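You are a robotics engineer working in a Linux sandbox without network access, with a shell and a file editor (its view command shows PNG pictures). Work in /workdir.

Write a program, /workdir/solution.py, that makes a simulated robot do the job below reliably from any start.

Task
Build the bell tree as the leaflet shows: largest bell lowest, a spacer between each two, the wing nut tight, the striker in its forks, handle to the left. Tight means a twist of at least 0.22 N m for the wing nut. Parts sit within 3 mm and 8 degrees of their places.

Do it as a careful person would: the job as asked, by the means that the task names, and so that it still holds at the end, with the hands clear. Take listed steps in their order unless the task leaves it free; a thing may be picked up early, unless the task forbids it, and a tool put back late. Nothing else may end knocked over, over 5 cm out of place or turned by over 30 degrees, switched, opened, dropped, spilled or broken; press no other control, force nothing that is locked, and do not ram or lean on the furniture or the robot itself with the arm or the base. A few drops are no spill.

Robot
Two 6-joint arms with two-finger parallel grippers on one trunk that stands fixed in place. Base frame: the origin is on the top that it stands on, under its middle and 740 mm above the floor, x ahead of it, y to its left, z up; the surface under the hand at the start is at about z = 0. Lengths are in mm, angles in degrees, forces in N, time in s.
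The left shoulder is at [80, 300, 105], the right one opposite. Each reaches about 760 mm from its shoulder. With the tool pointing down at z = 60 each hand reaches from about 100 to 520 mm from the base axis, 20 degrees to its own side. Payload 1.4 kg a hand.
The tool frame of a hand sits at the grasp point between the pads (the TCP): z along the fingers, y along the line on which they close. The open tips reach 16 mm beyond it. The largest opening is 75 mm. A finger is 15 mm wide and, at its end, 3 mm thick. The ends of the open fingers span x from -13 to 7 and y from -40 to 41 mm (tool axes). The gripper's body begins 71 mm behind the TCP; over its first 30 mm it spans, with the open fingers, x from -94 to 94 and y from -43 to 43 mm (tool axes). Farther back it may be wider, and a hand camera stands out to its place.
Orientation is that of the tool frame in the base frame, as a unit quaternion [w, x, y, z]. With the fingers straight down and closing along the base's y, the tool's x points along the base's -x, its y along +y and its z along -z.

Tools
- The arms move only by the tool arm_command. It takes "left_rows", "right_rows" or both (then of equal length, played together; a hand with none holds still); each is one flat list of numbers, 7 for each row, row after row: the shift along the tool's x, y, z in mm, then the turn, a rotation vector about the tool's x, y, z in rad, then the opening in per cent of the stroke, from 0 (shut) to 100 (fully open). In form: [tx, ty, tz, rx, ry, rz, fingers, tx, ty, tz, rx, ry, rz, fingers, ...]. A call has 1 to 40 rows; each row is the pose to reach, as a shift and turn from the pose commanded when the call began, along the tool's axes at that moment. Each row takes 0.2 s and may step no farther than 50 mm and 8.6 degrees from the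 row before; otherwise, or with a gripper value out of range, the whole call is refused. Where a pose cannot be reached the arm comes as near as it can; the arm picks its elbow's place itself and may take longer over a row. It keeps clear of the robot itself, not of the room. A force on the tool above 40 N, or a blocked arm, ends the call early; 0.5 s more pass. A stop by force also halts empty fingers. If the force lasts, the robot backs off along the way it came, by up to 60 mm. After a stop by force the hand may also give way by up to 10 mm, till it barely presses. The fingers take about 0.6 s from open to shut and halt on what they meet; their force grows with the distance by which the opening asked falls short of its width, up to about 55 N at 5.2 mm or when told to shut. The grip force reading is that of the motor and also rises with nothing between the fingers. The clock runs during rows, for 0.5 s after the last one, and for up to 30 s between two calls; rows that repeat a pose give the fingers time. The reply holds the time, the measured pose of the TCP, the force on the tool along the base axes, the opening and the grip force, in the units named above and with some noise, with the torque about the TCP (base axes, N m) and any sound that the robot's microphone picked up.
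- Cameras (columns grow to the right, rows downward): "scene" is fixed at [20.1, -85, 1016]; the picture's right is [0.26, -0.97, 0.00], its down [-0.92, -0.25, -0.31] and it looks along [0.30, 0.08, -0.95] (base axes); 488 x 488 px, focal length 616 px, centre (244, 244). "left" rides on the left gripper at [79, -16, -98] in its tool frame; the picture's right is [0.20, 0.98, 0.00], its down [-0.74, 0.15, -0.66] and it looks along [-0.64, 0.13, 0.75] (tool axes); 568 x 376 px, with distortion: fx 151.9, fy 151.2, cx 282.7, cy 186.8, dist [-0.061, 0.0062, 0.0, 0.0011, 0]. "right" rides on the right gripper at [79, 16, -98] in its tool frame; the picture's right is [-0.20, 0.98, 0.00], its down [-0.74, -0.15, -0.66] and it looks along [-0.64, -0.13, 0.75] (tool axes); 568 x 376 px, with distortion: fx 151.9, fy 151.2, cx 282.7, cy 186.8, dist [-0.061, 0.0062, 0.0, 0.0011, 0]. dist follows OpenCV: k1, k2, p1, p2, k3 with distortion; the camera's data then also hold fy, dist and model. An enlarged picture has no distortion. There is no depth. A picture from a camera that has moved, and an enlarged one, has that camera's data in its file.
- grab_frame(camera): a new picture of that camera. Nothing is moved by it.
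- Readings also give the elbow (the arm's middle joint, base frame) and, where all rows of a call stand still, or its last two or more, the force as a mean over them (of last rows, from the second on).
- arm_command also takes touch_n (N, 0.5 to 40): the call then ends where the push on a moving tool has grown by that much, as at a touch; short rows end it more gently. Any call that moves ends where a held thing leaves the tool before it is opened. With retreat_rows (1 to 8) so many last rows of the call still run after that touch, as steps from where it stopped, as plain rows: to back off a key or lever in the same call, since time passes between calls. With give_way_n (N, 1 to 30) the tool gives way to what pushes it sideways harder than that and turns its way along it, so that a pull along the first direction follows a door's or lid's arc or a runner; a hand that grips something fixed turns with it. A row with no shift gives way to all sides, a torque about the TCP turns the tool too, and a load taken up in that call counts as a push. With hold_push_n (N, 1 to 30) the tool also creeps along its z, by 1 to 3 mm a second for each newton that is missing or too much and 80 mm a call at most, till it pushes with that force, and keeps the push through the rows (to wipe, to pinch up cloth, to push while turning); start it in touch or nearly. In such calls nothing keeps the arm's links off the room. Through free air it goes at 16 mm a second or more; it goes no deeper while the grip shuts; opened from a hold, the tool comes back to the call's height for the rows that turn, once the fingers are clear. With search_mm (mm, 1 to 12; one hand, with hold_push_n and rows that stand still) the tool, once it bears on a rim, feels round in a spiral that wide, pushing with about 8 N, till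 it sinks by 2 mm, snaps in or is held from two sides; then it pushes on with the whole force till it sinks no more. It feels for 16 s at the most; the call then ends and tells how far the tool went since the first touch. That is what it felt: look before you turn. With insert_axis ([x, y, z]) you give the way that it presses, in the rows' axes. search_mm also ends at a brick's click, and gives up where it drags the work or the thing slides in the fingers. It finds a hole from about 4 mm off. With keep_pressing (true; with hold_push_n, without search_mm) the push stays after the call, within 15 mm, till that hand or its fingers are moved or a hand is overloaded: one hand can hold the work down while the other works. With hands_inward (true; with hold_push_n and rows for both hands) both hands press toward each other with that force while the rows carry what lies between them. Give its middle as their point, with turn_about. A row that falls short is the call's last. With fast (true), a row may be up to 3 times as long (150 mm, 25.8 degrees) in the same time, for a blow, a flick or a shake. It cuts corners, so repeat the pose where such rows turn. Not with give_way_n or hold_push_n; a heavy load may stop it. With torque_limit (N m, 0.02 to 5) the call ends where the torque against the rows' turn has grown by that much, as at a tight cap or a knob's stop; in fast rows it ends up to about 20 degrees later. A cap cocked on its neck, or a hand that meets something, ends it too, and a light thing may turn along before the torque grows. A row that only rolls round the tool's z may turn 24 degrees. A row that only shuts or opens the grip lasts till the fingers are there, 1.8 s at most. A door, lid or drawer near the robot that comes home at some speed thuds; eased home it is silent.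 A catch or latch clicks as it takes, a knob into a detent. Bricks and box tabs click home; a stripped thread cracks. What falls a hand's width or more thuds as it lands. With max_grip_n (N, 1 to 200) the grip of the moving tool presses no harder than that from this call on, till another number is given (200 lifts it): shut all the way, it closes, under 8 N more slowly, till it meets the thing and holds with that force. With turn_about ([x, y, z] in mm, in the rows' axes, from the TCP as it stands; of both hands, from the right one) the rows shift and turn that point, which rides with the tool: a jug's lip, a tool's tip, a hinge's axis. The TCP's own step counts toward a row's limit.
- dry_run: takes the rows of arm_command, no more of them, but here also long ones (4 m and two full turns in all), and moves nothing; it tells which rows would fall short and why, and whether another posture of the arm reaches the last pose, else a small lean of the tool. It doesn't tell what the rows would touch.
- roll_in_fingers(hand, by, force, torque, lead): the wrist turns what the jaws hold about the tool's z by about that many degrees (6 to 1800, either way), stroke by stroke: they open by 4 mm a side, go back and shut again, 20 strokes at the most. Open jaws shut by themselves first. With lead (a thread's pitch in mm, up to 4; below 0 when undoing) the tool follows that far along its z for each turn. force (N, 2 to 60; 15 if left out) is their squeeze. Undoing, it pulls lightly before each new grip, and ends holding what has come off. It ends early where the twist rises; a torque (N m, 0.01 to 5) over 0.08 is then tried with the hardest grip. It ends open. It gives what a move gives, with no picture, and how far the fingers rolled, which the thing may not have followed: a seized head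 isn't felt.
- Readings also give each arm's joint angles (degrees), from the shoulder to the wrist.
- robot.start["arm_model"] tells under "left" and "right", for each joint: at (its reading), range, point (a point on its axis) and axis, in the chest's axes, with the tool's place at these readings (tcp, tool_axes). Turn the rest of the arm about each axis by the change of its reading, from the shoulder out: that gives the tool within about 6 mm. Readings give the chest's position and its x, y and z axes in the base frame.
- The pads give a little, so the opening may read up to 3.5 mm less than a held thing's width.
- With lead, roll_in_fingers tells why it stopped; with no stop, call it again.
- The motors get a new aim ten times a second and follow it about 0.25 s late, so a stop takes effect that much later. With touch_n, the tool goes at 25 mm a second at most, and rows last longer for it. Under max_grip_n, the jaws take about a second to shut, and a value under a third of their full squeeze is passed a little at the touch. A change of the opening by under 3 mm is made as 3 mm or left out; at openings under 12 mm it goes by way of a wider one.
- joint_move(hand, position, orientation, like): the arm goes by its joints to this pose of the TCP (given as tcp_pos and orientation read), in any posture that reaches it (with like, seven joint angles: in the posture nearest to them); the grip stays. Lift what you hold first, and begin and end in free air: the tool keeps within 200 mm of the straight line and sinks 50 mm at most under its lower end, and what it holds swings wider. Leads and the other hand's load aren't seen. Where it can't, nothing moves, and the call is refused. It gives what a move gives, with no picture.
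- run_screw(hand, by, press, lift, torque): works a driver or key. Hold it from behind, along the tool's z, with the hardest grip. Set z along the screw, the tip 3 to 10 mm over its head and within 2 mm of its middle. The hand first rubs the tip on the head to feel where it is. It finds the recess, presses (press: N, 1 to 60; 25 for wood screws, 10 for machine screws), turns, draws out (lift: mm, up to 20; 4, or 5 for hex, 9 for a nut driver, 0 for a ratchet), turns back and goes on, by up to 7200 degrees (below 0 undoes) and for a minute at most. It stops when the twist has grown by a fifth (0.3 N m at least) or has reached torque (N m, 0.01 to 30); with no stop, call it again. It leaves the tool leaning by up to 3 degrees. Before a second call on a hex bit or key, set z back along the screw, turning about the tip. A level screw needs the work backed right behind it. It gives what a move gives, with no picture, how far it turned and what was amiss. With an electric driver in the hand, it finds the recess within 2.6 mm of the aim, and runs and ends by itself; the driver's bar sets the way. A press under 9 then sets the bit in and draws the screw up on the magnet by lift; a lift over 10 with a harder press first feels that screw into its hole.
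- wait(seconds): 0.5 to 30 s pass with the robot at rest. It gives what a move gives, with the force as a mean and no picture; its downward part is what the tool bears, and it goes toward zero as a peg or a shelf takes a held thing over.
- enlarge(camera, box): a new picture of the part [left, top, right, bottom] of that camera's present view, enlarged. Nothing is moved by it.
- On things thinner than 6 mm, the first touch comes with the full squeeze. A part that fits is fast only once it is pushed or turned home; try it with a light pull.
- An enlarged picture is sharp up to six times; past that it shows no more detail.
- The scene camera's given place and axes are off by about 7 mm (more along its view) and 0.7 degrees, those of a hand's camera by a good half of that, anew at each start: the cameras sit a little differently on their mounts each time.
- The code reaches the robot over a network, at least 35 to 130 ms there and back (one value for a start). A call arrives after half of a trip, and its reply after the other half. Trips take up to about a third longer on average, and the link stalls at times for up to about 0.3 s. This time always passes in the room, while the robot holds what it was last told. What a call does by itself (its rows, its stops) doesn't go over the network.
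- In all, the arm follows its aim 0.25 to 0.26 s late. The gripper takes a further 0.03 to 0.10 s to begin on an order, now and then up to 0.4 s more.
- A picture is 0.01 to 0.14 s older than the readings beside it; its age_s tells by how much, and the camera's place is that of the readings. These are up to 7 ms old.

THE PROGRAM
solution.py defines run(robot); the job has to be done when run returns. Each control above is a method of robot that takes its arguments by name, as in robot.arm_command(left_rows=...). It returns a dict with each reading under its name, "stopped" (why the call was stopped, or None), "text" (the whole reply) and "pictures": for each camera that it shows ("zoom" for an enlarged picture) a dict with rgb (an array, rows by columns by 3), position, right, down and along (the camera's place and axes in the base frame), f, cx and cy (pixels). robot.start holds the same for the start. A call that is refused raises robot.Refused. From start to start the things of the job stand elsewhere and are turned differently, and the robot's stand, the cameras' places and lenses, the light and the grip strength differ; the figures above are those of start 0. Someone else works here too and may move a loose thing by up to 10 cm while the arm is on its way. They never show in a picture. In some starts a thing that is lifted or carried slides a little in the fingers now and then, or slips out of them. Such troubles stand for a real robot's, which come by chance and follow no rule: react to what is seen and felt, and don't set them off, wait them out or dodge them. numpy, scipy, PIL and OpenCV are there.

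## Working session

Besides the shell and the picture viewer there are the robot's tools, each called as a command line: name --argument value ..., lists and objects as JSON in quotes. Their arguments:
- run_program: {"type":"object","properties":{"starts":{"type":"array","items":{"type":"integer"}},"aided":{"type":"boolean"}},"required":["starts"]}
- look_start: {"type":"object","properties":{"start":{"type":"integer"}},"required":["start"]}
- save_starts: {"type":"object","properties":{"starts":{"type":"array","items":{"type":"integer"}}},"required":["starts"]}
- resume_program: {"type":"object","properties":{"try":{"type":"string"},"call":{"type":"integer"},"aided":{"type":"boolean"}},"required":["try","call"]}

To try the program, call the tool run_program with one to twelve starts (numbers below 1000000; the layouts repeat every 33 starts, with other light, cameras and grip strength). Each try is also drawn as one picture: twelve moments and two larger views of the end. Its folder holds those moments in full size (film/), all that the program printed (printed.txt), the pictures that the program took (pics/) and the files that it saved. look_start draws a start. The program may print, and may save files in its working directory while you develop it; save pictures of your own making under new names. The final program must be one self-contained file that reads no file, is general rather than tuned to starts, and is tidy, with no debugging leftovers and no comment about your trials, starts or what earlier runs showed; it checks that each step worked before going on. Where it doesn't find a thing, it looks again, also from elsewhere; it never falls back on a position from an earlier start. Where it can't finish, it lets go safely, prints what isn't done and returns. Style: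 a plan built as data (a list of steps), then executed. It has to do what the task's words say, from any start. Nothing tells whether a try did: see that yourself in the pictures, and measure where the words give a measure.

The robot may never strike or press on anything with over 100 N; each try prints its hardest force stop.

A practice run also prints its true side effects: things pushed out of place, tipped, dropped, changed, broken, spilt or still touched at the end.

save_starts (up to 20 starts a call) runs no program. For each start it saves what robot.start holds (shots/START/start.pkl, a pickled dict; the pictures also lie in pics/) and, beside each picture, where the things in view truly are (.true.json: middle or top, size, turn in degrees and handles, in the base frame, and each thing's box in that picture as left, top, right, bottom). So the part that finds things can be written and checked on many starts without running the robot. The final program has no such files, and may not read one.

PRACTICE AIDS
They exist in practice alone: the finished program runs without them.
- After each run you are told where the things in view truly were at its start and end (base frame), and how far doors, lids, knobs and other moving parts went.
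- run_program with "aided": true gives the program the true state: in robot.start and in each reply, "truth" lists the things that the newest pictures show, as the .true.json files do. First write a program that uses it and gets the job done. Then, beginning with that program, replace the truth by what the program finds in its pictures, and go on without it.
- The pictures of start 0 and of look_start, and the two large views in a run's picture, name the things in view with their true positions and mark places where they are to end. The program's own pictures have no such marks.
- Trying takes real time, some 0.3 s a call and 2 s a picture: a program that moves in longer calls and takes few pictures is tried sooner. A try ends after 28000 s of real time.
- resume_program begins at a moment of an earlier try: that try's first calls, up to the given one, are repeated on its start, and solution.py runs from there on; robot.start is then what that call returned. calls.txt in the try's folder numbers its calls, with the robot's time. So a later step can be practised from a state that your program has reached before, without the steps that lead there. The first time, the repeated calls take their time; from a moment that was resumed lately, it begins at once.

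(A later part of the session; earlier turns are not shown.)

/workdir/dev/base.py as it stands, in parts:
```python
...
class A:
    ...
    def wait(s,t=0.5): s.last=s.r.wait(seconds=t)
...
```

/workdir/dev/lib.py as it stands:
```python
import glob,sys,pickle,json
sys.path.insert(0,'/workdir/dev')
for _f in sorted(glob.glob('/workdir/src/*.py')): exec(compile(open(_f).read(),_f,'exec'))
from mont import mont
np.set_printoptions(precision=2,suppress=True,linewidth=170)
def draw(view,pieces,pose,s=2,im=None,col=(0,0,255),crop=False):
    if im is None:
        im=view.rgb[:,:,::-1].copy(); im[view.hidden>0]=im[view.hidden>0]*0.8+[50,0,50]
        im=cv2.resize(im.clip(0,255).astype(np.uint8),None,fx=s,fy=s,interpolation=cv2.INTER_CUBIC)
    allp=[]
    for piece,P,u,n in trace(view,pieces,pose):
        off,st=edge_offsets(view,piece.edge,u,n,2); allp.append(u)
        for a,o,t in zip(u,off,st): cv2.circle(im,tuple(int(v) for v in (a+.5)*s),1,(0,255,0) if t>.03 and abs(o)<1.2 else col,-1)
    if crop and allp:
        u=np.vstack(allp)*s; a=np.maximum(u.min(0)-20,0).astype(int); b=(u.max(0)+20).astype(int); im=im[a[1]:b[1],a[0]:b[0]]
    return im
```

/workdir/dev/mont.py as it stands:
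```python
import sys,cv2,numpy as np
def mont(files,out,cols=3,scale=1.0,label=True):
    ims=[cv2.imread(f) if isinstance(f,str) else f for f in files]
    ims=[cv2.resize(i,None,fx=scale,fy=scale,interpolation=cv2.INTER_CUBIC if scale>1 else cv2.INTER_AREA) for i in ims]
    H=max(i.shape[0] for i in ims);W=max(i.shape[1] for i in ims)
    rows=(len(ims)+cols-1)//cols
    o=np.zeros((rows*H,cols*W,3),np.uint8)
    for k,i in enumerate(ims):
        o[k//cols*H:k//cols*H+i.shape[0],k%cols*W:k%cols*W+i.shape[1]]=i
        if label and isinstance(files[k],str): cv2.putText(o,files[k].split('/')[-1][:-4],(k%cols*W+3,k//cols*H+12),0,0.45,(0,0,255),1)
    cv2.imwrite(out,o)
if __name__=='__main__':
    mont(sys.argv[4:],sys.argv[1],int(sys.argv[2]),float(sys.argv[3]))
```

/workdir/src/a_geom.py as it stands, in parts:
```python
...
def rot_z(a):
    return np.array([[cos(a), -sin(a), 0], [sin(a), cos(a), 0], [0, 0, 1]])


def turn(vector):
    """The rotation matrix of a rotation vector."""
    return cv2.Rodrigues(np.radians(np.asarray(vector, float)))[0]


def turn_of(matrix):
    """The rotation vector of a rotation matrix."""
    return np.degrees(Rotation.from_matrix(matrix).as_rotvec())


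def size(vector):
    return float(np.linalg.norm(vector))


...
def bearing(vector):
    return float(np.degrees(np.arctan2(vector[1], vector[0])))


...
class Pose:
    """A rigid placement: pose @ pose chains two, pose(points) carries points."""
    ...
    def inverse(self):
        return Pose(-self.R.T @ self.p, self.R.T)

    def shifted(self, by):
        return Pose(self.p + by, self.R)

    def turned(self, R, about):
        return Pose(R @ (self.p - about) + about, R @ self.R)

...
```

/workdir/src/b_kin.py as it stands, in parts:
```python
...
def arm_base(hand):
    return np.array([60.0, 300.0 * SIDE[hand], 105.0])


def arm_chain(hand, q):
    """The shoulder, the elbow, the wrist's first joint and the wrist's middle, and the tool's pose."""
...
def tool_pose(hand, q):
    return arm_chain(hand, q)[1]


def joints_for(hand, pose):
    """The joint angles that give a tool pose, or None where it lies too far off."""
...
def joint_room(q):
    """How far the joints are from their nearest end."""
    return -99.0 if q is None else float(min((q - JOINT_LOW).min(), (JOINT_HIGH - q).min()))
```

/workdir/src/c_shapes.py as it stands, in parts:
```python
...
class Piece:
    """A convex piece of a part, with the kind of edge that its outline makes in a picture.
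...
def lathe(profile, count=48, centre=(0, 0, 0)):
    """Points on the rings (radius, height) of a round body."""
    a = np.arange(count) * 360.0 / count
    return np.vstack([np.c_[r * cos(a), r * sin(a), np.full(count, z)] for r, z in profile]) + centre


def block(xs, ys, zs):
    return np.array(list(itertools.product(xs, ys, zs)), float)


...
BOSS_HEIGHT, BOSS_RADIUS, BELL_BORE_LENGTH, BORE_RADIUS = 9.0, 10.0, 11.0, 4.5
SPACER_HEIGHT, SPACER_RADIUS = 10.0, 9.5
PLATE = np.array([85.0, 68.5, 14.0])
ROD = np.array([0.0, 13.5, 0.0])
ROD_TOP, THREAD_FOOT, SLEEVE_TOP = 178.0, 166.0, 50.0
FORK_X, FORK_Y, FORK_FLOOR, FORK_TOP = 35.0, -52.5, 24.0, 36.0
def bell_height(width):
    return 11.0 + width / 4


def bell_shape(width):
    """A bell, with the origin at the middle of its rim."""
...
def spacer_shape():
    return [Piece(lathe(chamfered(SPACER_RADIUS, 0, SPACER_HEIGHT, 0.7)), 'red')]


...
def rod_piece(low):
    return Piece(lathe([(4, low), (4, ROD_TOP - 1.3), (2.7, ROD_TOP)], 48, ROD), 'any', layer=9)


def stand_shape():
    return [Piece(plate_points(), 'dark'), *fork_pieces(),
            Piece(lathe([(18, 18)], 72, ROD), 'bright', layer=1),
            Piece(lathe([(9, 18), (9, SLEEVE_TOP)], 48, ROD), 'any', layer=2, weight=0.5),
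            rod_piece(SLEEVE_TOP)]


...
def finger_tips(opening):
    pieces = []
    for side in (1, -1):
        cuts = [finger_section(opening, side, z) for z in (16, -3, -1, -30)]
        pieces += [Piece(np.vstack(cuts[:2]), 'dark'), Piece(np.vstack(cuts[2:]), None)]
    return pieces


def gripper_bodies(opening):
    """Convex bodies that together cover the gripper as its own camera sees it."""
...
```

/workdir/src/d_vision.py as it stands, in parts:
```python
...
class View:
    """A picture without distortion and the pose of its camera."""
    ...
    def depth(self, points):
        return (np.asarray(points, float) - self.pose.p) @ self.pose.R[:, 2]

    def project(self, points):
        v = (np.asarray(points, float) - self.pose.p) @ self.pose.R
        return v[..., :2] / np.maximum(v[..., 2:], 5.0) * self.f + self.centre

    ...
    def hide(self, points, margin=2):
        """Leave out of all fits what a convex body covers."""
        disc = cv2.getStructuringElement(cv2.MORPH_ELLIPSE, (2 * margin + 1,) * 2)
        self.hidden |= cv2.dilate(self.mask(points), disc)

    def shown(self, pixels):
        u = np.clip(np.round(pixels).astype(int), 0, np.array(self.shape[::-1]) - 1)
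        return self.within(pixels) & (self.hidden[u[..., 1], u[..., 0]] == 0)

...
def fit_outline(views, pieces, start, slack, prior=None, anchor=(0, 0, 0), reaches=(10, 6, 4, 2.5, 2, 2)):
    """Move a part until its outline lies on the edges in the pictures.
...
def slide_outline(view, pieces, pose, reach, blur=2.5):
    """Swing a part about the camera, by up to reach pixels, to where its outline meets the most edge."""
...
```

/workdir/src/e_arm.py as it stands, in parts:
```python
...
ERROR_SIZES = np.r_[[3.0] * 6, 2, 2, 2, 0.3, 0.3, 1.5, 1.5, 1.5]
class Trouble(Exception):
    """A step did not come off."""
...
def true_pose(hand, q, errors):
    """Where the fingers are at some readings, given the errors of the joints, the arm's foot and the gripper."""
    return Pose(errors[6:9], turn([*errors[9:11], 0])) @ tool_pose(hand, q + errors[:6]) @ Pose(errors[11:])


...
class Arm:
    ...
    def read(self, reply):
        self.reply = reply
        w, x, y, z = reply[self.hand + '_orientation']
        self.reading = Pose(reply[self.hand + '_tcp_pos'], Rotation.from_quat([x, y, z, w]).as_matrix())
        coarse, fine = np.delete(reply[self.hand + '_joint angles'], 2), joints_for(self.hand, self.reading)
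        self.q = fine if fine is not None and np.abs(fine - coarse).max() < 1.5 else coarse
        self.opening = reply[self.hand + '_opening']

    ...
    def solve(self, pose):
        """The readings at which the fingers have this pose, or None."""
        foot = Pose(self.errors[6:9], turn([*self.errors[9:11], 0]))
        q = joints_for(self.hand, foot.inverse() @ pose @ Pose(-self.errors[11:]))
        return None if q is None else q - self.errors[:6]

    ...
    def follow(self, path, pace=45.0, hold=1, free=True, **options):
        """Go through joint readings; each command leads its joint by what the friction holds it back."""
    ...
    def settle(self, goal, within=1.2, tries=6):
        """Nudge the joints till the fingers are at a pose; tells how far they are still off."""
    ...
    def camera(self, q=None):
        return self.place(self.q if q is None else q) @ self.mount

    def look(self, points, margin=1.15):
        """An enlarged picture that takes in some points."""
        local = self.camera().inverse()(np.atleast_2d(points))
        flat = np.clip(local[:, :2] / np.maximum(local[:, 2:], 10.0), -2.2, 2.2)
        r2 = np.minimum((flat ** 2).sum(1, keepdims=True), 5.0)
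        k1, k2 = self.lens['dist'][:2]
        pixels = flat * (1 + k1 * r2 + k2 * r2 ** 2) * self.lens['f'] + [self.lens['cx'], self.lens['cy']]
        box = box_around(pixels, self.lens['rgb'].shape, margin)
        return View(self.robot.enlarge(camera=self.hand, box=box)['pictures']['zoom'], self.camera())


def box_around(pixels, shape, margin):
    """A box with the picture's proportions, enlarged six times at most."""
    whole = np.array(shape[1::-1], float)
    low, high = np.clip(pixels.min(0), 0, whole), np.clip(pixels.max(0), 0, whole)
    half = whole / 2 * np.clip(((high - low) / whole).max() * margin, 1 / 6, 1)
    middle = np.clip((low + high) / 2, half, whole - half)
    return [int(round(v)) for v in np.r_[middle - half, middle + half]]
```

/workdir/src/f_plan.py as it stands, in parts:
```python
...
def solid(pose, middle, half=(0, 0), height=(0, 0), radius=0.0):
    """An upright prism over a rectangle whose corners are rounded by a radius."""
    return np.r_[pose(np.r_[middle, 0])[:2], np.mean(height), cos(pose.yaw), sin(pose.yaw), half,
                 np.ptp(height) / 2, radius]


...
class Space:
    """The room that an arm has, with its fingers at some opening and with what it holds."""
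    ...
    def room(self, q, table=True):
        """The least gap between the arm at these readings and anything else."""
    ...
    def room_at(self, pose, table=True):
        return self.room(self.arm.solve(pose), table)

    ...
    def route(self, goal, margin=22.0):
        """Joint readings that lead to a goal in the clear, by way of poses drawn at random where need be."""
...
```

View /workdir/dev/m.png

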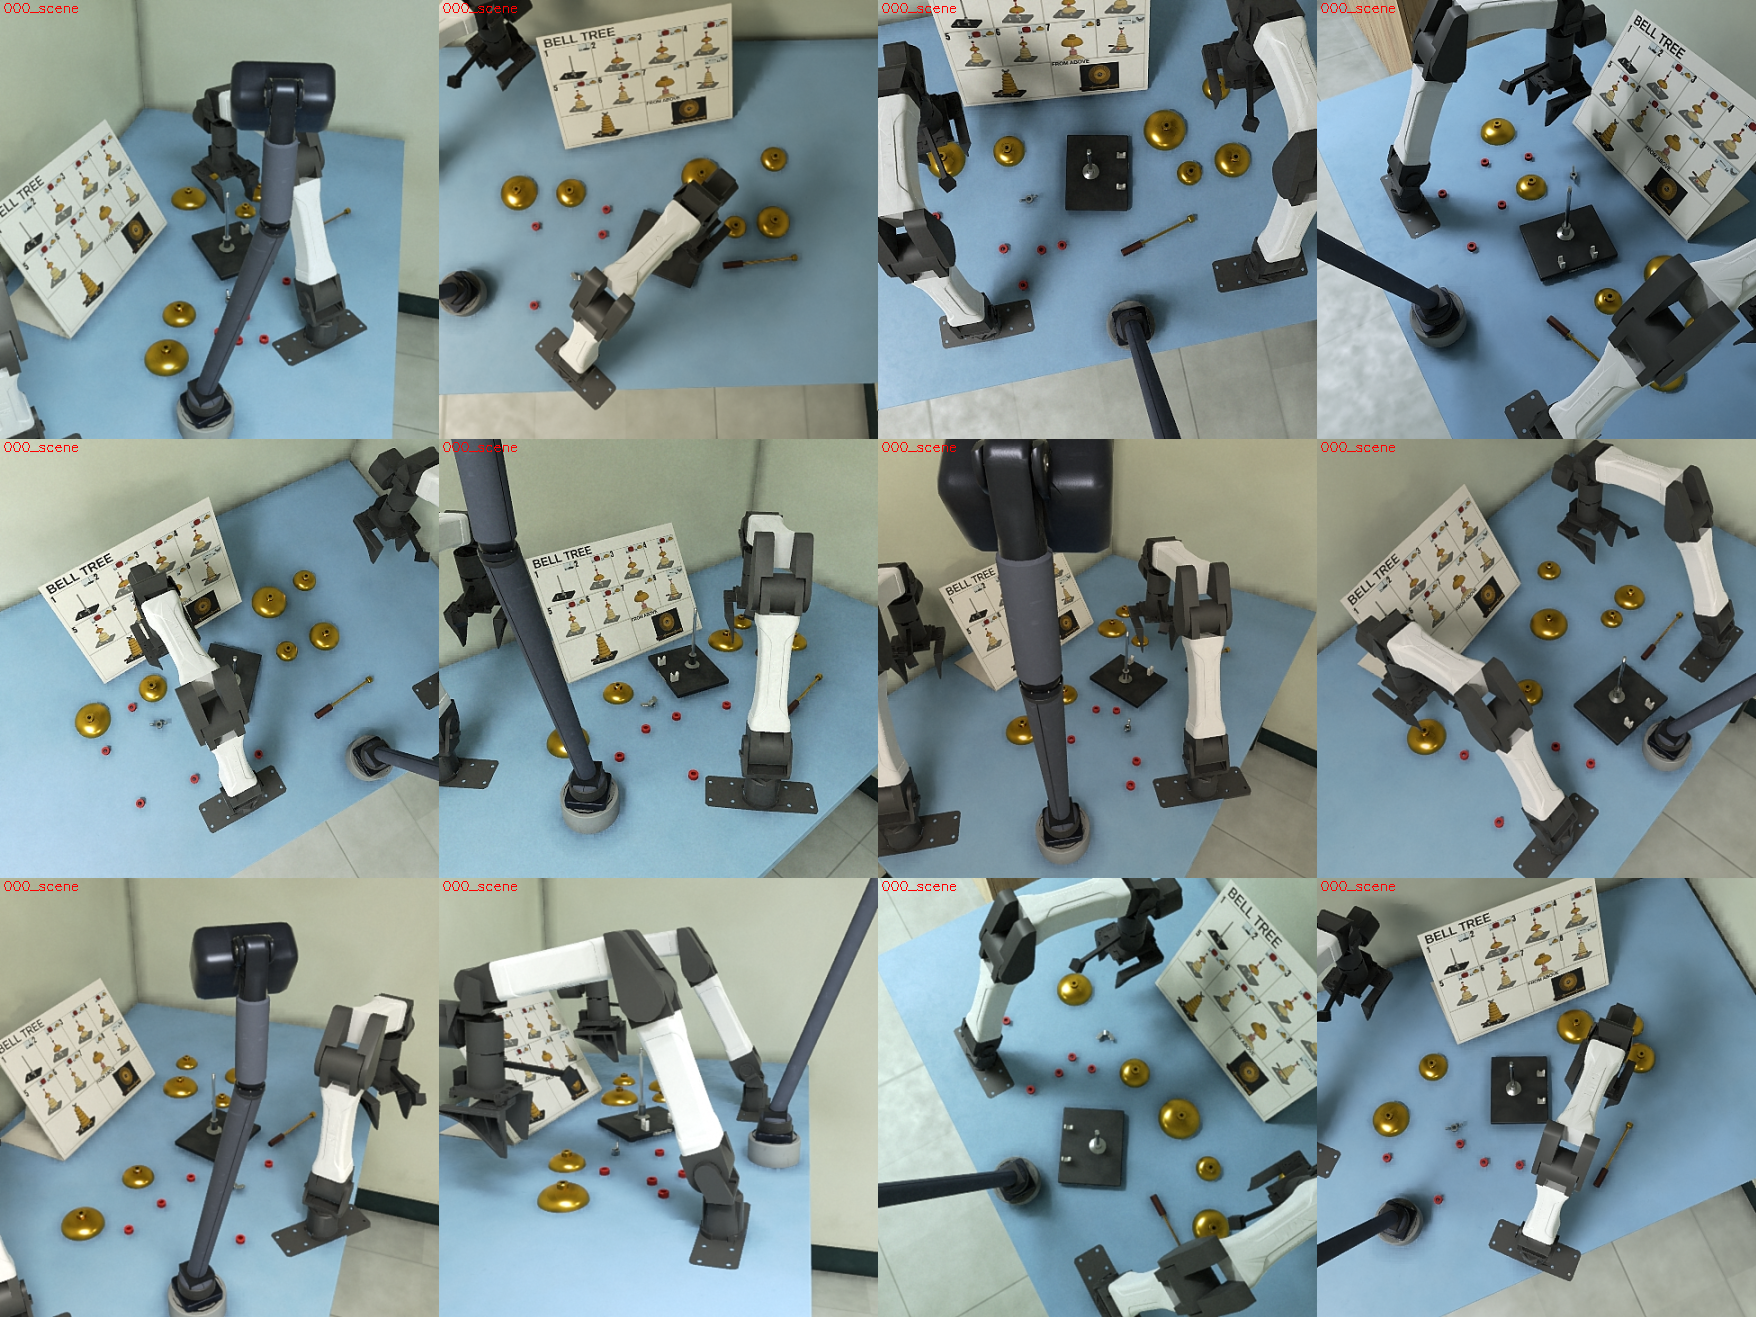

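```bash
cd /workdir && cat > src/g_things.py <<'EOF'
# ---------------------------------------------------------------- the things of the job

class Part:
    """A loose part. Its frame has z along its bore; seat and top are where it bears and is borne on in the stack."""

    def __init__(self, kind, pose, width=0):
        self.kind, self.pose, self.width = kind, pose, width
        if kind == 'bell':
            self.shape, self.top = bell_shape(width), bell_height(width)
            self.seat, self.neck = self.top - BELL_BORE_LENGTH, self.top - BOSS_HEIGHT
        elif kind == 'spacer':
            self.shape, self.seat, self.neck, self.top = spacer_shape(), 0.0, 0.0, SPACER_HEIGHT
        self.points = np.vstack([piece.points for piece in self.shape])

    def __str__(self):
        return f'{self.width} mm bell' if self.kind == 'bell' else self.kind

    def solids(self):
        if self.kind == 'bell' and self.pose.tilt < 10:
            foot, r = self.pose.p[2], self.width / 2
            rings = ((r, 0.45 * self.neck), (0.85 * r, 0.75 * self.neck), (0.6 * r, self.neck - 1), (BOSS_RADIUS, self.top))
            return [solid(self.pose, (0, 0), height=(foot, foot + top), radius=radius) for radius, top in rings]
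        world = self.pose(self.points)
        middle, sides, yaw = cv2.minAreaRect(np.float32(world[:, :2]))
        return [solid(Pose([*middle, 0], rot_z(yaw)), (0, 0), np.array(sides) / 2, (world[:, 2].min(), world[:, 2].max()))]

    def balls(self):
        """Balls in its own frame that cover it."""
        if self.kind == 'bell':
            ring = lathe([(self.width / 2 - 9, 8)], 12)
            return np.vstack([np.c_[ring, np.full(len(ring), 10.0)], [(0, 0, self.top - 10, 14)]])
        return np.array([(0, 0, self.top / 2, 10.5)])


class Stand:
    def __init__(self, pose):
        self.pose, self.stack = pose, []

    def level(self, count=None):
        """The height on which the next part will bear, or the one after so many."""
        return SLEEVE_TOP + sum(part.top - part.seat for part in self.stack[:count])

    def place_for(self, part, count=None):
        """A part's pose in the stand's frame as the next in the stack, or after so many."""
        return Pose(ROD + Z * (self.level(count) - part.seat))

    def shape(self):
        pieces = stand_shape(self.level())
        for count, part in enumerate(self.stack):
            place = self.place_for(part, count)
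            pieces += [Piece(place(piece.points), piece.edge, 3 + count, 0.3 * piece.weight)
                       for piece in part.shape if piece.layer == 0]
        return pieces

    def solids(self, rod=True):
        rod_at = ROD[:2]
        solids = [solid(self.pose, (0, 0), PLATE[:2], (0, PLATE[2])),
                  *(solid(self.pose, (x, FORK_Y), (4, 9), (0, FORK_TOP)) for x in (-FORK_X, FORK_X)),
                  solid(self.pose, rod_at, height=(0, self.level()), radius=BOSS_RADIUS)]
        for count, part in enumerate(self.stack):
            part.pose = self.pose @ self.place_for(part, count)
            solids += part.solids() if part.kind == 'bell' else []
        return solids + [solid(self.pose, rod_at, height=(0, ROD_TOP), radius=4)] * rod


def leaflet_solids(pose):
    """The leaflet's easel as steps; its frame lies under the middle of its front edge, with y to the back."""
    return [solid(pose, (0, (front + 200) / 2), (215, (200 - front) / 2), (0, top))
            for front, top in ((0, 70), (20, 140), (42, 210), (64, 270))]


EOF
python3 - <<'EOF'
s=open('/workdir/src/c_shapes.py').read()
s=s.replace("def stand_shape():","def stand_shape(covered=SLEEVE_TOP):").replace("rod_piece(SLEEVE_TOP)]","rod_piece(covered)]").replace("'any', layer=9)","'any', layer=20)")
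open('/workdir/src/c_shapes.py','w').write(s)
s=open('/workdir/src/e_arm.py').read()
s=s.replace("""        return View(self.robot.enlarge(camera=self.hand, box=box)['pictures']['zoom'], self.camera())
""","""        return View(self.robot.enlarge(camera=self.hand, box=box)['pictures']['zoom'], self.camera())

    def mask_gripper(self, view):
        for body in gripper_bodies(self.opening):
            view.hide(self.pose(body), 3)
        return view

    def sight(self, opening):
        \"\"\"A test for which points, given in the tool's frame, the camera shows past the gripper.\"\"\"
        view = View({'rgb': np.zeros((200, 300, 3)), 'f': 95, 'cx': 150, 'cy': 100}, self.mount)
        for body in gripper_bodies(opening):
            view.hide(body, 3)
        return lambda points: view.shown(view.project(points)) & (view.depth(points) > 40)

    def find_fingertips(self):
        \"\"\"Set the camera's place on the hand right by where it sees the open fingertips.\"\"\"
        pieces = finger_tips(self.opening)
        view = self.look(self.pose([(0, y, z) for y in (-50, 50) for z in (22, -8)]))
        view.pose = self.mount
        fits = []
        for nearer in (0, 8, -8):
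            start = slide_outline(view, pieces, Pose(-nearer * self.mount.R[:, 2]), 40)
            fits.append(fit_outline([view], pieces, start, [9, 9, 9, 0.02, 0.02, 0.02], reaches=(12, 8, 5, 3, 2, 2)))
        best = max(fits, key=lambda fit: fit.count)
        if best.support > 0.8:
            self.mount = self.mount.shifted(-best.pose.p)
        return best.support > 0.8
""")
open('/workdir/src/e_arm.py','w').write(s)
EOF
cat > dev/exp.py <<'EOF'
import sys; sys.path.insert(0,'/workdir/dev')
from lib import *
import time
def calibrate(arms, sightings, stand):
    n=len(ERROR_SIZES); hands=[a.hand for a in arms]; top=ROD+Z*120
    def misses(x):
        place=Pose([x[-3],x[-2],0],rot_z(x[-1])); out=[x[:-3]/np.tile(ERROR_SIZES,len(arms))]
        for hand,q,seen in sightings:
            i=hands.index(hand); got=true_pose(hand,q,x[i*n:i*n+n])@seen
            out+=[(got(top)-place(top))/1.2,turn_of(got.R@place.R.T)/0.3]
        return np.concatenate(out)
    r=least_squares(misses,np.r_[np.concatenate([a.errors for a in arms]),stand.pose.p[:2],stand.pose.yaw])
    for i,a in enumerate(arms): a.errors=r.x[i*n:i*n+n]
    stand.pose=Pose([*r.x[-3:-1],0],rot_z(r.x[-1]))
    return np.abs(r.fun[n*len(arms):]).max()
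class W:
    def __init__(s,robot,k=0):
        s.robot=robot; s.arms={h:Arm(robot,h) for h in SIDE}; s.n=0; s.parts=[]; s.sight=[]
        th={}
        for c in ('scene','left','right'):
            for t in json.load(open(f'/workdir/shots/{k}/pics/000_{c}.true.json'))['things']: th[(t['name'],tuple(t['centre']))]=t
        s.other=[]
        for t in th.values():
            P=Pose(t['centre'][:2]+[0],rot_z(t['yaw']))
            if t['name']=='leaflet': s.leaflet=P@Pose([0,-96.5,0])
            elif 'stand' in t['name']: s.stand=Stand(P)
            elif 'bell' in t['name']: s.parts.append(Part('bell',P,int(t['size'][0])))
            elif t['name']=='spacer': s.parts.append(Part('spacer',P))
            else: s.other.append((t,solid(P,(0,0),np.array(t['size'][:2])/2+2,(0,21))))
    def solids(s,but=None,rod=True): return s.stand.solids(rod)+leaflet_solids(s.leaflet)+[x for p in s.parts if p is not but for x in p.solids()]+[o for t,o in s.other]
    def space(s,arm,but=None,rod=True,opening=None,load=()):
        return Space(arm,[a for a in s.arms.values() if a is not arm][0],s.solids(but,rod),arm.asked_opening if opening is None else opening,load)
    def travel(s,arm,pose,but=None,load=(),within=None):
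        r=s.space(arm,but,load=load).route(arm.solve(pose))
        if r is None: raise Trouble('no route')
        arm.follow(r,hold=2)
        if within: return arm.settle(pose,within)
    def save(s,tag,im): s.n+=1; cv2.imwrite(f'{s.n:03d}_{tag}.png',im)
    def keep(s,name): pickle.dump(dict(arms={h:(a.errors,a.mount.p,a.lag,a.sent,a.way,a.asked_opening) for h,a in s.arms.items()},stand=(s.stand.pose.p,s.stand.pose.R),stack=[(p.kind,p.width) for p in s.stand.stack],parts=[(p.kind,p.width,p.pose.p) for p in s.parts]),open(name,'wb'))
    def restore(s,name):
        d=pickle.load(open(name,'rb'))
        for h,a in s.arms.items(): a.errors,a.mount.p,a.lag,a.sent,a.way,a.asked_opening=d['arms'][h]
        s.stand.pose=Pose(*d['stand']); s.stand.stack=[Part(k,Pose(),w) for k,w in d['stack']]; s.parts=[Part(k,Pose(p),w) for k,w,p in d['parts']]
    def stand_fit(s,arm,rough):
        S=s.stand.shape(); T=s.stand.pose
        v=arm.mask_gripper(arm.look(T(np.vstack([S[0].points[::20],ROD+Z*178])),1.5 if rough else 1.15))
        fits=[]
        for d in ([(0,0),(4,0),(-4,0),(0,15),(0,-15)] if rough else [(0,0)]):
            p=T.turned(rot_z(d[0]),T.p).shifted(d[1]*v.pose.R[:,2])
            p=slide_outline(v,S[:1],p,45 if rough else 12,3)
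            f=fit_outline([v],S[:-1],p,[15,15,15,3,3,3],anchor=(0,0,20),reaches=(12,8,6,4,3))
            p=f.pose
            fits.append(fit_outline([v],S,p,[15,15,15,3,3,3],anchor=(0,0,20),reaches=(6,4,3,2,2,2)))
        f=max(fits,key=lambda f:f.count); s.save('stand',draw(v,S,f.pose,2))
        return f,v
    def calib(s,arm,n=5):
        rs=np.random.RandomState(2); sees=arm.sight(75); T=s.stand.pose; used=[]
        keys=T(np.vstack([block((-85,85),(-68,68),(7,)),[ROD+Z*z for z in (60,120,178)]]))
        for i in range(n):
            sp=s.space(arm); c=[]; out=bearing(T.p-arm_base(arm.hand))
            for _ in range(300):
                h=out+rs.uniform(-55,55); pose=Pose(T(ROD)+Z*rs.uniform(130,300)-rot_z(h)@[rs.uniform(10,220),rs.uniform(-40,40),0],aim(h,rs.uniform(0,45))); q=arm.solve(pose)
                if joint_room(q)<4 or sp.room(q)<(60 if i==0 else 40): continue
                vis=sees(pose.inverse()(keys)).mean(); dist=size(pose(arm.mount.p)-T.p)
                c.append((vis*3-dist/200+min([size(q-u) for u in used]+[45])/30,pose,q,vis,dist))
            _,pose,q,vis,dist=max(c,key=lambda x:x[0]); used.append(q)
            s.travel(arm,pose)
            if i==0: print('tips',arm.find_fingertips(),arm.mount.p)
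            f,v=s.stand_fit(arm,i<1)
            if f.support>0.7: s.sight.append((arm.hand,arm.q,arm.pose.inverse()@f.pose))
            top=ROD+Z*178
            print(arm.hand,q.round(),'vis %.2f d %d sup %.2f %d'%(vis,dist,f.support,f.count),'pred err',f.pose(top)-s.stand.pose(top),turn_of(f.pose.R@s.stand.pose.R.T),end=' ')
            print('res %.1f'%calibrate(list(s.arms.values()),s.sight,s.stand)); T=s.stand.pose
        print(arm.errors,s.stand.pose.p,s.stand.pose.yaw)
    def park(s,arm):
        h=20*SIDE[arm.hand]; s.travel(arm,Pose(arm_base(arm.hand)*[1,1,0]+rot_z(h)@[230,0,190],aim(h,25)))
EOF
cat > solution.py <<'EOF'
import sys; sys.path.insert(0,'/workdir/dev')
from exp import *
def run(robot):
    w=W(robot,0)
    for a in w.arms.values(): w.park(a)
    for a in w.arms.values(): w.calib(a); w.park(a)
    w.keep('state.pkl')
EOF
```

```text
(no output)
```

run_program --starts '[0]' --aided true

```text
start 0: the program ran to its end; ended at 62 s after 28 calls; force stops 0; side effects: none; picture: runs/011_start0/film.png
truly, at the start (base frame, mm): bell tree stand middle [368.0, 7.0, 89.0], turned -159.0 degrees; cup bell middle [400.0, -170.0, 18.0], turned -91.0 degrees; spacer middle [152.0, 54.0, 5.0], turned -121.0 degrees; cup bell middle [427.0, 324.0, 17.0], turned -125.0 degrees; spacer middle [251.0, 159.0, 5.0], turned -77.0 degrees; cup bell middle [307.0, -288.0, 16.0], turned -7.0 degrees; spacer middle [323.0, 151.0, 5.0], turned 88.0 degrees; cup bell middle [426.0, 174.0, 15.0], turned 132.0 degrees; spacer middle [288.0, 333.0, 5.0], turned -54.0 degrees; cup bell middle [459.0, -291.0, 14.0], turned -70.0 degrees; spacer middle [110.0, 234.0, 5.0], turned -125.0 degrees; cup bell middle [299.0, -172.0, 13.0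], turned -81.0 degrees; striker middle [160.0, -180.0, 7.0], turned -106.0 degrees; wing nut middle [186.0, 219.0, 9.0], turned 178.0 degrees; leaflet middle [598.0, 23.0, 133.0], turned -89.0 degrees
truly, at the end (base frame, mm): bell tree stand middle [368.0, 7.0, 89.0], turned -159.0 degrees; cup bell middle [400.0, -170.0, 18.0], turned -91.0 degrees; spacer middle [152.0, 54.0, 5.0], turned -121.0 degrees; cup bell middle [427.0, 324.0, 17.0], turned -125.0 degrees; spacer middle [251.0, 159.0, 5.0], turned -77.0 degrees; cup bell middle [307.0, -288.0, 16.0], turned -7.0 degrees; spacer middle [323.0, 151.0, 5.0], turned 88.0 degrees; cup bell middle [426.0, 174.0, 15.0], turned 132.0 degrees; spacer middle [288.0, 333.0, 5.0], turned -54.0 degrees; cup bell middle [459.0, -291.0, 14.0], turned -70.0 degrees; spacer middle [110.0, 234.0, 5.0], turned -125.0 degrees; cup bell middle [299.0, -172.0, 13.0], turned -81.0 degrees; striker middle [160.0, -180.0, 7.0], turned -106.0 degrees; wing nut middle [186.0, 219.0, 9.0], turned 178.0 degrees
tips True [  78.44  -16.22 -100.4 ]
left [ 41. -12. 119.  37.  82. -11.] vis 1.00 d 277 sup 0.89 161 pred err [-0.36 -6.8  18.82] [-4.14  0.02  2.45] res 0.1
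left [ 23.  18.  82.  62.  52. -65.] vis 1.00 d 263 sup 0.86 231 pred err [-1.49 -0.11 -8.43] [ 0.77  0.07 -0.27] res 0.7
left [45. 12. 79. 67. 93. 16.] vis 1.00 d 291 sup 0.91 218 pred err [1.46 1.91 2.28] [-0.41 -0.39 -0.04] res 1.1
left [ 60.   6.  97.  53. 122.  60.] vis 1.00 d 254 sup 0.83 218 pred err [-3.21  3.18  1.93] [-0.54 -0.69  0.22] res 1.5
left [ 55.  -8. 111.  45. 104.  29.] vis 1.00 d 291 sup 0.91 222 pred err [ 3.98  0.87 -0.28] [0.12 0.23 0.23] res 2.3
[-0.    0.01  1.19  2.44  0.96 -3.65  0.   -0.    0.07  0.25 -0.17  1.59 -1.08 -0.24] [355.53   7.35   0.  ] -158.75864805490667
tips True [ 71.02  16.62 -91.05]
right [ 48. -16. 122.  38.  98.  10.] vis 1.00 d 288 sup 0.88 160 pred err [15.98  2.76  8.19] [ 1.06 -0.64 -0.41] res 2.3
right [ 35. -14. 121.  35.  70. -24.] vis 1.00 d 278 sup 0.81 197 pred err [-2.97 -4.    2.19] [-0.26  0.11 -0.05] res 2.3
right [ 66.   1. 104.  50. 127.  55.] vis 1.00 d 269 sup 0.94 223 pred err [ 0.22 -0.8   3.54] [ 0.6  -0.43  0.23] res 2.3
right [ 27.   8.  94.  62.  55. -65.] vis 1.00 d 262 sup 0.81 185 pred err [-0.27 -0.52 -5.21] [ 1.22 -0.04  0.25] res 2.8
right [ 37.  18.  77.  74.  85. -29.] vis 1.00 d 288 sup 0.81 178 pred err [-0.47  3.19 -4.03] [ 0.74 -0.05  0.43] res 2.5
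[ 0.48 -0.68  1.23  0.57 -0.65 -0.28 -0.05  0.83 -0.68 -0.66 -0.3   3.49 -1.38  0.15] [359.53   8.82   0.  ] -157.9771600056665
```

```bash
cd /workdir && cp runs/011_start0/state.pkl dev/state0.pkl && tail -2 runs/011_start0/calls.txt && cat >> dev/exp.py <<'EOF'
    def part_fit(s,arm,part,tag='part',slack=(8,8,6,.5,.5,.01),slide=60):
        v=arm.mask_gripper(arm.look(part.pose(np.vstack([part.points,part.points*[1,1,0]+[14,14,0],part.points*[1,1,0]-[14,14,0]])),1.25))
        p=slide_outline(v,part.shape[:2],part.pose,slide,3) if slide else part.pose
        p=Pose(p.p,part.pose.R)
        f=fit_outline([v],part.shape,p,slack,prior=part.pose,anchor=(0,0,part.top-5),reaches=(16,10,6,4,2.5,2,2))
        s.save(tag,draw(v,part.shape,f.pose,2)); return f,v
def grasp_pose(part,heading,lean,up=1.5):
    R=aim(heading,lean); corner=part.pose([0,0,part.neck+up])+rot_z(heading)@[1.0,0,0]
    return Pose(corner-R@[5,0,16],R)
EOF
cat > solution.py <<'EOF'
import sys; sys.path.insert(0,'/workdir/dev')
from exp import *
def run(robot):
    w=W(robot,0); w.restore('/workdir/dev/state0.pkl'); log=[]
    for arm in w.arms.values():
        for part in w.parts:
            out=bearing(part.pose.p-arm_base(arm.hand)); 
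            for dh,lean in ((0,40),(40,20),(-45,10)):
                g=grasp_pose(part,out+dh,lean).shifted(Z*45)
                if w.space(arm).room_at(g)<15 or part.pose.p[1]*SIDE[arm.hand]<0: continue
                t=time.time(); e=w.travel(arm,g,within=1.2)
                f,v=w.part_fit(arm,part)
                print(arm.hand,part,part.pose.p,dh,lean,'gap %.1f'%e,'off',f.pose.p-part.pose.p,turn_of(f.pose.R@part.pose.R.T),'sup %.2f %d'%(f.support,f.count),'t %.1f'%arm.reply['t'])
                log.append(dict(h=arm.hand,q=arm.q,kind=part.kind,w=part.width,truth=part.pose.p,rgb=v.rgb.astype(np.uint8),f=v.f,c=v.centre,mount=(arm.mount.p,arm.mount.R),fit=((v.pose.inverse()@f.pose).p,(v.pose.inverse()@f.pose).R)))
        w.park(arm)
    pickle.dump(log,open('log.pkl','wb'))
EOF
```

```text
27 56.9 s enlarge
28 61.8 s arm_command
```

resume_program --try "011_start0" --call 28 --aided true

```text
start 0: the program crashed; ended at 62 s after 0 calls; force stops 0; side effects: none; picture: runs/012_start0/film.png
truly, at the start (base frame, mm): bell tree stand middle [368.0, 7.0, 89.0], turned -159.0 degrees; cup bell middle [400.0, -170.0, 18.0], turned -91.0 degrees; spacer middle [152.0, 54.0, 5.0], turned -121.0 degrees; cup bell middle [427.0, 324.0, 17.0], turned -125.0 degrees; spacer middle [251.0, 159.0, 5.0], turned -77.0 degrees; cup bell middle [307.0, -288.0, 16.0], turned -7.0 degrees; spacer middle [323.0, 151.0, 5.0], turned 88.0 degrees; cup bell middle [426.0, 174.0, 15.0], turned 132.0 degrees; spacer middle [288.0, 333.0, 5.0], turned -54.0 degrees; cup bell middle [459.0, -291.0, 14.0], turned -70.0 degrees; spacer middle [110.0, 234.0, 5.0], turned -125.0 degrees; cup bell middle [299.0, -172.0, 13.0], turned -81.0 degrees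; striker middle [160.0, -180.0, 7.0], turned -106.0 degrees; wing nut middle [186.0, 219.0, 9.0], turned 178.0 degrees; leaflet middle [598.0, 23.0, 133.0], turned -89.0 degrees
truly, at the end (base frame, mm): bell tree stand middle [368.0, 7.0, 89.0], turned -159.0 degrees; cup bell middle [400.0, -170.0, 18.0], turned -91.0 degrees; spacer middle [152.0, 54.0, 5.0], turned -121.0 degrees; cup bell middle [427.0, 324.0, 17.0], turned -125.0 degrees; spacer middle [251.0, 159.0, 5.0], turned -77.0 degrees; cup bell middle [307.0, -288.0, 16.0], turned -7.0 degrees; spacer middle [323.0, 151.0, 5.0], turned 88.0 degrees; cup bell middle [426.0, 174.0, 15.0], turned 132.0 degrees; spacer middle [288.0, 333.0, 5.0], turned -54.0 degrees; cup bell middle [459.0, -291.0, 14.0], turned -70.0 degrees; spacer middle [110.0, 234.0, 5.0], turned -125.0 degrees; cup bell middle [299.0, -172.0, 13.0], turned -81.0 degrees; striker middle [160.0, -180.0, 7.0], turned -106.0 degrees; wing nut middle [186.0, 219.0, 9.0], turned 178.0 degrees
Traceback (most recent call last):
  File "solution.py", line 4, in run
    w=W(robot,0); w.restore('/workdir/dev/state0.pkl'); log=[]
  File "/workdir/dev/exp.py", line 18, in __init__
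    s.robot=robot; s.arms={h:Arm(robot,h) for h in SIDE}; s.n=0; s.parts=[]; s.sight=[]
                             ~~~^^^^^^^^^
  File "/workdir/src/e_arm.py", line 37, in __init__
    self.lens = robot.start['pictures'][hand]
                ~~~~~~~~~~~~~~~~~~~~~~~^^^^^^
KeyError: 'left'
```

```bash
cd /workdir && python3 - <<'EOF'
s=open('dev/exp.py').read()
s=s.replace("""        s.robot=robot; s.arms=""","""        if 'left' not in robot.start.get('pictures',{}) or 'right' not in robot.start['pictures']:
            st=pickle.load(open(f'/workdir/shots/{k}/start.pkl','rb')); now=robot.wait(seconds=0.5); robot.start=st
        else: now=robot.start
        s.robot=robot; s.arms=""").replace("s.n=0; s.parts=[]; s.sight=[]\n","s.n=0; s.parts=[]; s.sight=[]\n        for a in s.arms.values(): a.read(now)\n")
open('dev/exp.py','w').write(s)
EOF
cat > dev/p.sh <<'EOF'
#!/bin/bash
# print the latest run's output
d=$(ls -d /workdir/runs/* | tail -1); echo $d; cat $d/printed.txt
EOF
chmod +x dev/p.sh
```

```text
(no output)
```

resume_program --try "011_start0" --call 28 --aided true

```text
start 0: the program ran to its end; ended at 212 s after 100 calls; force stops 0; side effects: none; picture: runs/013_start0/film.png
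truly, at the start (base frame, mm): bell tree stand middle [368.0, 7.0, 89.0], turned -159.0 degrees; cup bell middle [400.0, -170.0, 18.0], turned -91.0 degrees; spacer middle [152.0, 54.0, 5.0], turned -121.0 degrees; cup bell middle [427.0, 324.0, 17.0], turned -125.0 degrees; spacer middle [251.0, 159.0, 5.0], turned -77.0 degrees; cup bell middle [307.0, -288.0, 16.0], turned -7.0 degrees; spacer middle [323.0, 151.0, 5.0], turned 88.0 degrees; cup bell middle [426.0, 174.0, 15.0], turned 132.0 degrees; spacer middle [288.0, 333.0, 5.0], turned -54.0 degrees; cup bell middle [459.0, -291.0, 14.0], turned -70.0 degrees; spacer middle [110.0, 234.0, 5.0], turned -125.0 degrees; cup bell middle [299.0, -172.0, 13.0], turned -81.0 degrees; striker middle [160.0, -180.0, 7.0], turned -106.0 degrees; wing nut middle [186.0, 219.0, 9.0], turned 178.0 degrees; leaflet middle [598.0, 23.0, 133.0], turned -89.0 degrees
truly, at the end (base frame, mm): bell tree stand middle [368.0, 7.0, 89.0], turned -159.0 degrees; cup bell middle [400.0, -170.0, 18.0], turned -91.0 degrees; spacer middle [152.0, 54.0, 5.0], turned -121.0 degrees; cup bell middle [427.0, 324.0, 17.0], turned -125.0 degrees; spacer middle [251.0, 159.0, 5.0], turned -77.0 degrees; cup bell middle [307.0, -288.0, 16.0], turned -7.0 degrees; spacer middle [323.0, 151.0, 5.0], turned 88.0 degrees; cup bell middle [426.0, 174.0, 15.0], turned 132.0 degrees; spacer middle [288.0, 333.0, 5.0], turned -54.0 degrees; cup bell middle [459.0, -291.0, 14.0], turned -70.0 degrees; spacer middle [110.0, 234.0, 5.0], turned -125.0 degrees; cup bell middle [299.0, -172.0, 13.0], turned -81.0 degrees; striker middle [160.0, -180.0, 7.0], turned -106.0 degrees; wing nut middle [186.0, 219.0, 9.0], turned 178.0 degrees
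51. 159.   0.] 40 20 gap 1.0 off [-12.88   2.17  -0.62] [ 0.08 -0.28  0.  ] sup 1.00 81 t 101.0
left spacer [251. 159.   0.] -45 10 gap 0.5 off [-14.06   2.76  -1.16] [-0.11  0.04  0.  ] sup 1.00 73 t 105.3
left spacer [323. 151.   0.] 0 40 gap 0.7 off [-11.88   5.74   0.55] [-0.14 -0.51  0.  ] sup 1.00 86 t 108.9
left spacer [323. 151.   0.] 40 20 gap 0.7 off [-11.69   4.69  -1.26] [ 0.05 -0.28 -0.  ] sup 1.00 79 t 112.7
left spacer [323. 151.   0.] -45 10 gap 1.1 off [-13.57   4.08  -1.67] [-0.1   0.04 -0.  ] sup 1.00 75 t 117.0
left 72 mm bell [426. 174.   0.] 0 40 gap 0.8 off [-11.6    7.87   0.55] [ 0.34 -0.33  0.  ] sup 0.96 176 t 122.3
left 72 mm bell [426. 174.   0.] 40 20 gap 0.6 off [-11.89   5.79  -1.96] [-0.06  0.09 -0.  ] sup 0.92 131 t 127.3
left spacer [288. 333.   0.] 0 40 gap 1.2 off [-15.18   5.46   1.36] [ 0.3  -0.49  0.  ] sup 1.00 88 t 130.8
left spacer [288. 333.   0.] 40 20 gap 1.0 off [-15.07   4.24   0.8 ] [ 0.29 -0.16  0.  ] sup 1.00 76 t 134.6
left spacer [288. 333.   0.] -45 10 gap 1.1 off [-16.69   4.14   7.93] [ 0.02  0.05 -0.  ] sup 0.44 35 t 138.8
right 96 mm bell [ 400. -170.    0.] 0 40 gap 1.2 off [-9.59  3.22 -1.71] [-0.42  0.21 -0.  ] sup 0.97 159 t 147.8
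right 96 mm bell [ 400. -170.    0.] 40 20 gap 0.9 off [-9.14  2.6   0.16] [-0.21 -0.   -0.  ] sup 0.91 124 t 156.6
right 96 mm bell [ 400. -170.    0.] -45 10 gap 0.8 off [-11.71   2.07   0.63] [-0.55 -0.06  0.  ] sup 0.99 201 t 160.9
right 80 mm bell [ 307. -288.    0.] 0 40 gap 0.9 off [-8.3   1.12 -2.42] [-0.61  0.19 -0.  ] sup 0.97 166 t 168.3
right 80 mm bell [ 307. -288.    0.] 40 20 gap 1.2 off [-8.3   0.21 -0.8 ] [-0.2   0.12  0.  ] sup 0.94 132 t 172.3
right 80 mm bell [ 307. -288.    0.] -45 10 gap 0.4 off [-11.33   3.55   0.73] [-0.76  0.1  -0.  ] sup 0.99 203 t 178.6
right 64 mm bell [ 459. -291.    0.] 0 40 gap 1.0 off [-9.16  3.16  0.51] [-0.75 -0.36 -0.  ] sup 0.97 175 t 186.0
right 64 mm bell [ 459. -291.    0.] 40 20 gap 0.8 off [-8.53  2.53  1.69] [-0.22 -0.14  0.  ] sup 0.99 135 t 189.0
right 64 mm bell [ 459. -291.    0.] -45 10 gap 0.7 off [-10.92   5.16   2.8 ] [-0.86 -0.05  0.  ] sup 0.98 206 t 195.3
right 56 mm bell [ 299. -172.    0.] 0 40 gap 1.0 off [-8.67  1.17 -2.12] [-0.   -0.45 -0.  ] sup 0.97 150 t 199.3
right 56 mm bell [ 299. -172.    0.] 40 20 gap 0.7 off [-8.42  0.31  0.05] [ 0.04 -0.09 -0.  ] sup 0.92 119 t 204.1
right 56 mm bell [ 299. -172.    0.] -45 10 gap 0.5 off [-11.24   0.18   0.98] [-0.57 -0.34  0.  ] sup 0.93 188 t 209.4
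```

```bash
cd /workdir && cat > dev/errfit.py <<'EOF'
from lib import *
D=pickle.load(open('dev/cal.pkl','rb')); L=pickle.load(open('runs/013_start0/log.pkl','rb'))
def grav(h,q):
    def U(q):
        pts,T=arm_chain(h,q)
        return 9.81e-3*(1.3*(pts[0][2]+pts[1][2])/2+0.9*(pts[1][2]*0.4+pts[2][2]*.6)+0.45*pts[2][2]+0.4*pts[3][2]+0.8*T([-44,0,-100])[2])
    return np.array([(U(q+e*.01)-U(q-e*.01))/np.radians(.02) for e in np.eye(6)])
for h in ('left','right'):
    d=[x for x in D if x['h']==h and x['sup']>0.8]; ll=[l for l in L if l['h']==h]
    if h=='left': ll=ll[:-1]
    for l in d: l['q']=joints_for(h,Pose(*l['read'])); l['g']=grav(h,l['q'])
    for l in ll: l['g']=grav(h,l['q'])
    mount=Pose(*ll[0]['mount'])
    for mode in ('off','off+grav','off+base','off+grav+base','off+scale','off+scale+grav','off+scale+grav+base'):
        def res(x):
            out=[]
            S=Pose([368+x[0],7+x[1],0],rot_z(-159+x[2]))
            M=Pose(mount.p+x[3:6],turn(x[6:9])@mount.R)
            B=Pose(x[21:24],turn(x[24:27])) if 'base' in mode else Pose()
            def T(l):
                dq=x[9:15].copy()
                if 'grav' in mode: dq-=x[15:21]*l['g']
                return B@tool_pose(h,l['q']+dq)@M
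            k=1+x[27]*('scale' in mode)/100
            for l in d:
                P=T(l)@Pose(l['seen'][0]*k,l['seen'][1]*1); a=ROD+[0,0,100]
                out+=list((P(a*k)-S(a*k))/1.0)+list(turn_of(P.R@S.R.T)/0.3)
            for l in ll: out+=list((T(l)(l['fit'][0])-l['truth'])/0.7)
            return np.r_[out,x[:3]/.4,x[3:6]/8,x[6:9]/.4,x[9:15]/4,x[15:21]/.5,x[21:24]/5,x[24:27]/1,x[27]/3]
        r=least_squares(res,np.zeros(28)); x=r.x
        e=r.fun[:6*len(d)].reshape(-1,6)*[1,1,1,.3,.3,.3]; e2=r.fun[6*len(d):6*len(d)+3*len(ll)].reshape(-1,3)*.7
        print(h,mode,'cost %d'%r.cost,'rms',np.sqrt((e**2).mean(0)),np.sqrt((e2**2).mean(0)),'\n  S',x[:3],'mount-tips',x[3:6],x[6:9],'scale %.2f'%x[27],'\n  off',x[9:15],'grav',x[15:21],'base',x[21:27])
EOF
python3 dev/errfit.py
```

```text
left off cost 1413 rms [2.48 1.45 3.   0.69 0.43 0.31] [5.25 6.08 3.04] 
  S [-0.95 -1.68  1.11] mount-tips [3.35 0.62 6.53] [0.1  0.13 0.02] scale 0.00 
  off [-0.07  1.   -1.77  3.59  1.6  -2.89] grav [0. 0. 0. 0. 0. 0.] base [0. 0. 0. 0. 0. 0.]
left off+grav cost 1194 rms [2.33 1.6  1.94 0.62 0.52 0.32] [4.82 6.19 1.05] 
  S [-0.77 -1.85  1.08] mount-tips [5.2  0.27 8.41] [ 0.06 -0.24  0.02] scale 0.00 
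  off [-0.09  3.15 -4.09  4.41  1.61 -2.95] grav [ 0.   -0.23  0.16  0.47 -0.16  0.  ] base [0. 0. 0. 0. 0. 0.]
left off+base cost 86 rms [1.22 1.38 1.07 0.22 0.27 0.31] [0.71 0.94 0.4 ] 
  S [ 0.49 -0.93  0.24] mount-tips [ 1.97 -0.32 -2.81] [ 0.13 -0.09  0.03] scale 0.00 
  off [-1.25  0.32 -0.2   4.04  1.11 -3.22] grav [ 0.  0. -0. -0. -0.  0.] base [ 8.27 -0.12 -7.64 -0.09 -0.74 -1.63]
left off+grav+base cost 80 rms [1.17 1.36 0.89 0.21 0.24 0.28] [0.62 0.93 0.53] 
  S [ 0.37 -0.89  0.28] mount-tips [ 2.09 -0.3  -0.95] [ 0.15 -0.17  0.03] scale 0.00 
  off [-1.31 -0.   -1.44  4.17  1.04 -3.18] grav [ 0.    0.05  0.21  0.14  0.91 -0.  ] base [ 8.42 -0.02 -6.8  -0.08 -0.87 -1.65]
left off+scale cost 1412 rms [2.5  1.43 3.   0.69 0.42 0.31] [5.24 6.08 3.05] 
  S [-1.05 -1.58  1.11] mount-tips [3.25 0.63 6.58] [0.09 0.14 0.02] scale -0.10 
  off [-0.07  1.01 -1.77  3.6   1.6  -2.89] grav [0. 0. 0. 0. 0. 0.] base [0. 0. 0. 0. 0. 0.]
left off+scale+grav cost 1193 rms [2.35 1.59 1.96 0.61 0.52 0.32] [4.82 6.19 1.06] 
  S [-0.85 -1.76  1.08] mount-tips [5.11 0.28 8.41] [ 0.06 -0.22  0.02] scale -0.10 
  off [-0.08  3.16 -4.01  4.4   1.61 -2.94] grav [-0.   -0.23  0.15  0.48 -0.19  0.  ] base [0. 0. 0. 0. 0. 0.]
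left off+scale+grav+base cost 70 rms [1.   1.09 1.07 0.23 0.23 0.28] [0.54 0.86 0.58] 
  S [ 0.15 -0.59  0.28] mount-tips [ 2.29 -0.31 -0.46] [ 0.13 -0.26  0.03] scale -0.60 
  off [-1.32 -0.41 -0.47  3.95  1.06 -3.2 ] grav [-0.    0.05  0.09  0.26  0.72 -0.  ] base [ 8.37 -0.24 -6.38  0.21 -0.52 -1.66]
right off cost 141 rms [1.19 1.42 1.99 0.28 0.51 0.28] [1.17 1.49 1.01] 
  S [ 1.33  1.48 -0.07] mount-tips [0.14 3.35 0.1 ] [ 0.95  0.96 -0.02] scale 0.00 
  off [-0.56 -0.09  0.05  0.34 -0.98 -0.61] grav [0. 0. 0. 0. 0. 0.] base [0. 0. 0. 0. 0. 0.]
right off+grav cost 113 rms [1.05 1.38 1.66 0.3  0.52 0.23] [0.84 1.49 0.77] 
  S [ 1.22  1.24 -0.08] mount-tips [1.55 2.6  1.98] [ 0.83  0.43 -0.02] scale 0.00 
  off [-0.46  0.73 -0.74  0.93 -0.89 -0.45] grav [-0.   -0.07 -0.    0.47  0.77  0.  ] base [0. 0. 0. 0. 0. 0.]
right off+base cost 47 rms [0.84 1.34 0.87 0.26 0.3  0.21] [0.42 0.8  0.47] 
  S [0.38 0.44 0.19] mount-tips [ 0.9   1.27 -2.84] [ 0.39  0.4  -0.01] scale 0.00 
  off [-0.72  0.98 -0.28  1.01 -1.32 -0.14] grav [-0. -0.  0.  0. -0.  0.] base [ 3.18 -2.76 -7.03 -0.05 -1.33  0.47]
right off+grav+base cost 47 rms [0.87 1.32 0.85 0.25 0.3  0.2 ] [0.41 0.78 0.47] 
  S [0.37 0.42 0.22] mount-tips [ 0.76  1.22 -2.27] [ 0.37  0.39 -0.01] scale 0.00 
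  off [-0.74  0.75 -0.42  1.03 -1.3  -0.16] grav [-0.    0.02  0.04  0.07  0.52  0.  ] base [ 3.27 -2.65 -6.85 -0.07 -1.34  0.49]
right off+scale cost 141 rms [1.2  1.43 1.97 0.28 0.51 0.28] [1.18 1.49 1.  ] 
  S [ 1.36  1.5  -0.07] mount-tips [0.17 3.34 0.1 ] [ 0.95  0.95 -0.02] scale 0.02 
  off [-0.56 -0.09  0.04  0.34 -0.98 -0.61] grav [0. 0. 0. 0. 0. 0.] base [0. 0. 0. 0. 0. 0.]
right off+scale+grav cost 113 rms [1.   1.34 1.71 0.3  0.53 0.23] [0.82 1.49 0.79] 
  S [ 1.15  1.2  -0.09] mount-tips [1.47 2.63 1.83] [ 0.84  0.44 -0.02] scale -0.09 
  off [-0.47  0.78 -0.69  0.91 -0.9  -0.45] grav [-0.   -0.08 -0.01  0.44  0.74  0.  ] base [0. 0. 0. 0. 0. 0.]
right off+scale+grav+base cost 43 rms [0.75 1.17 0.96 0.26 0.31 0.21] [0.32 0.73 0.56] 
  S [0.19 0.28 0.16] mount-tips [ 0.81  0.84 -2.05] [ 0.26  0.37 -0.  ] scale -0.53 
  off [-0.87  0.61  0.17  0.69 -1.33 -0.13] grav [-0.    0.02  0.01  0.1   0.45  0.  ] base [ 3.35 -2.18 -6.34 -0.3  -1.3   0.52]
```

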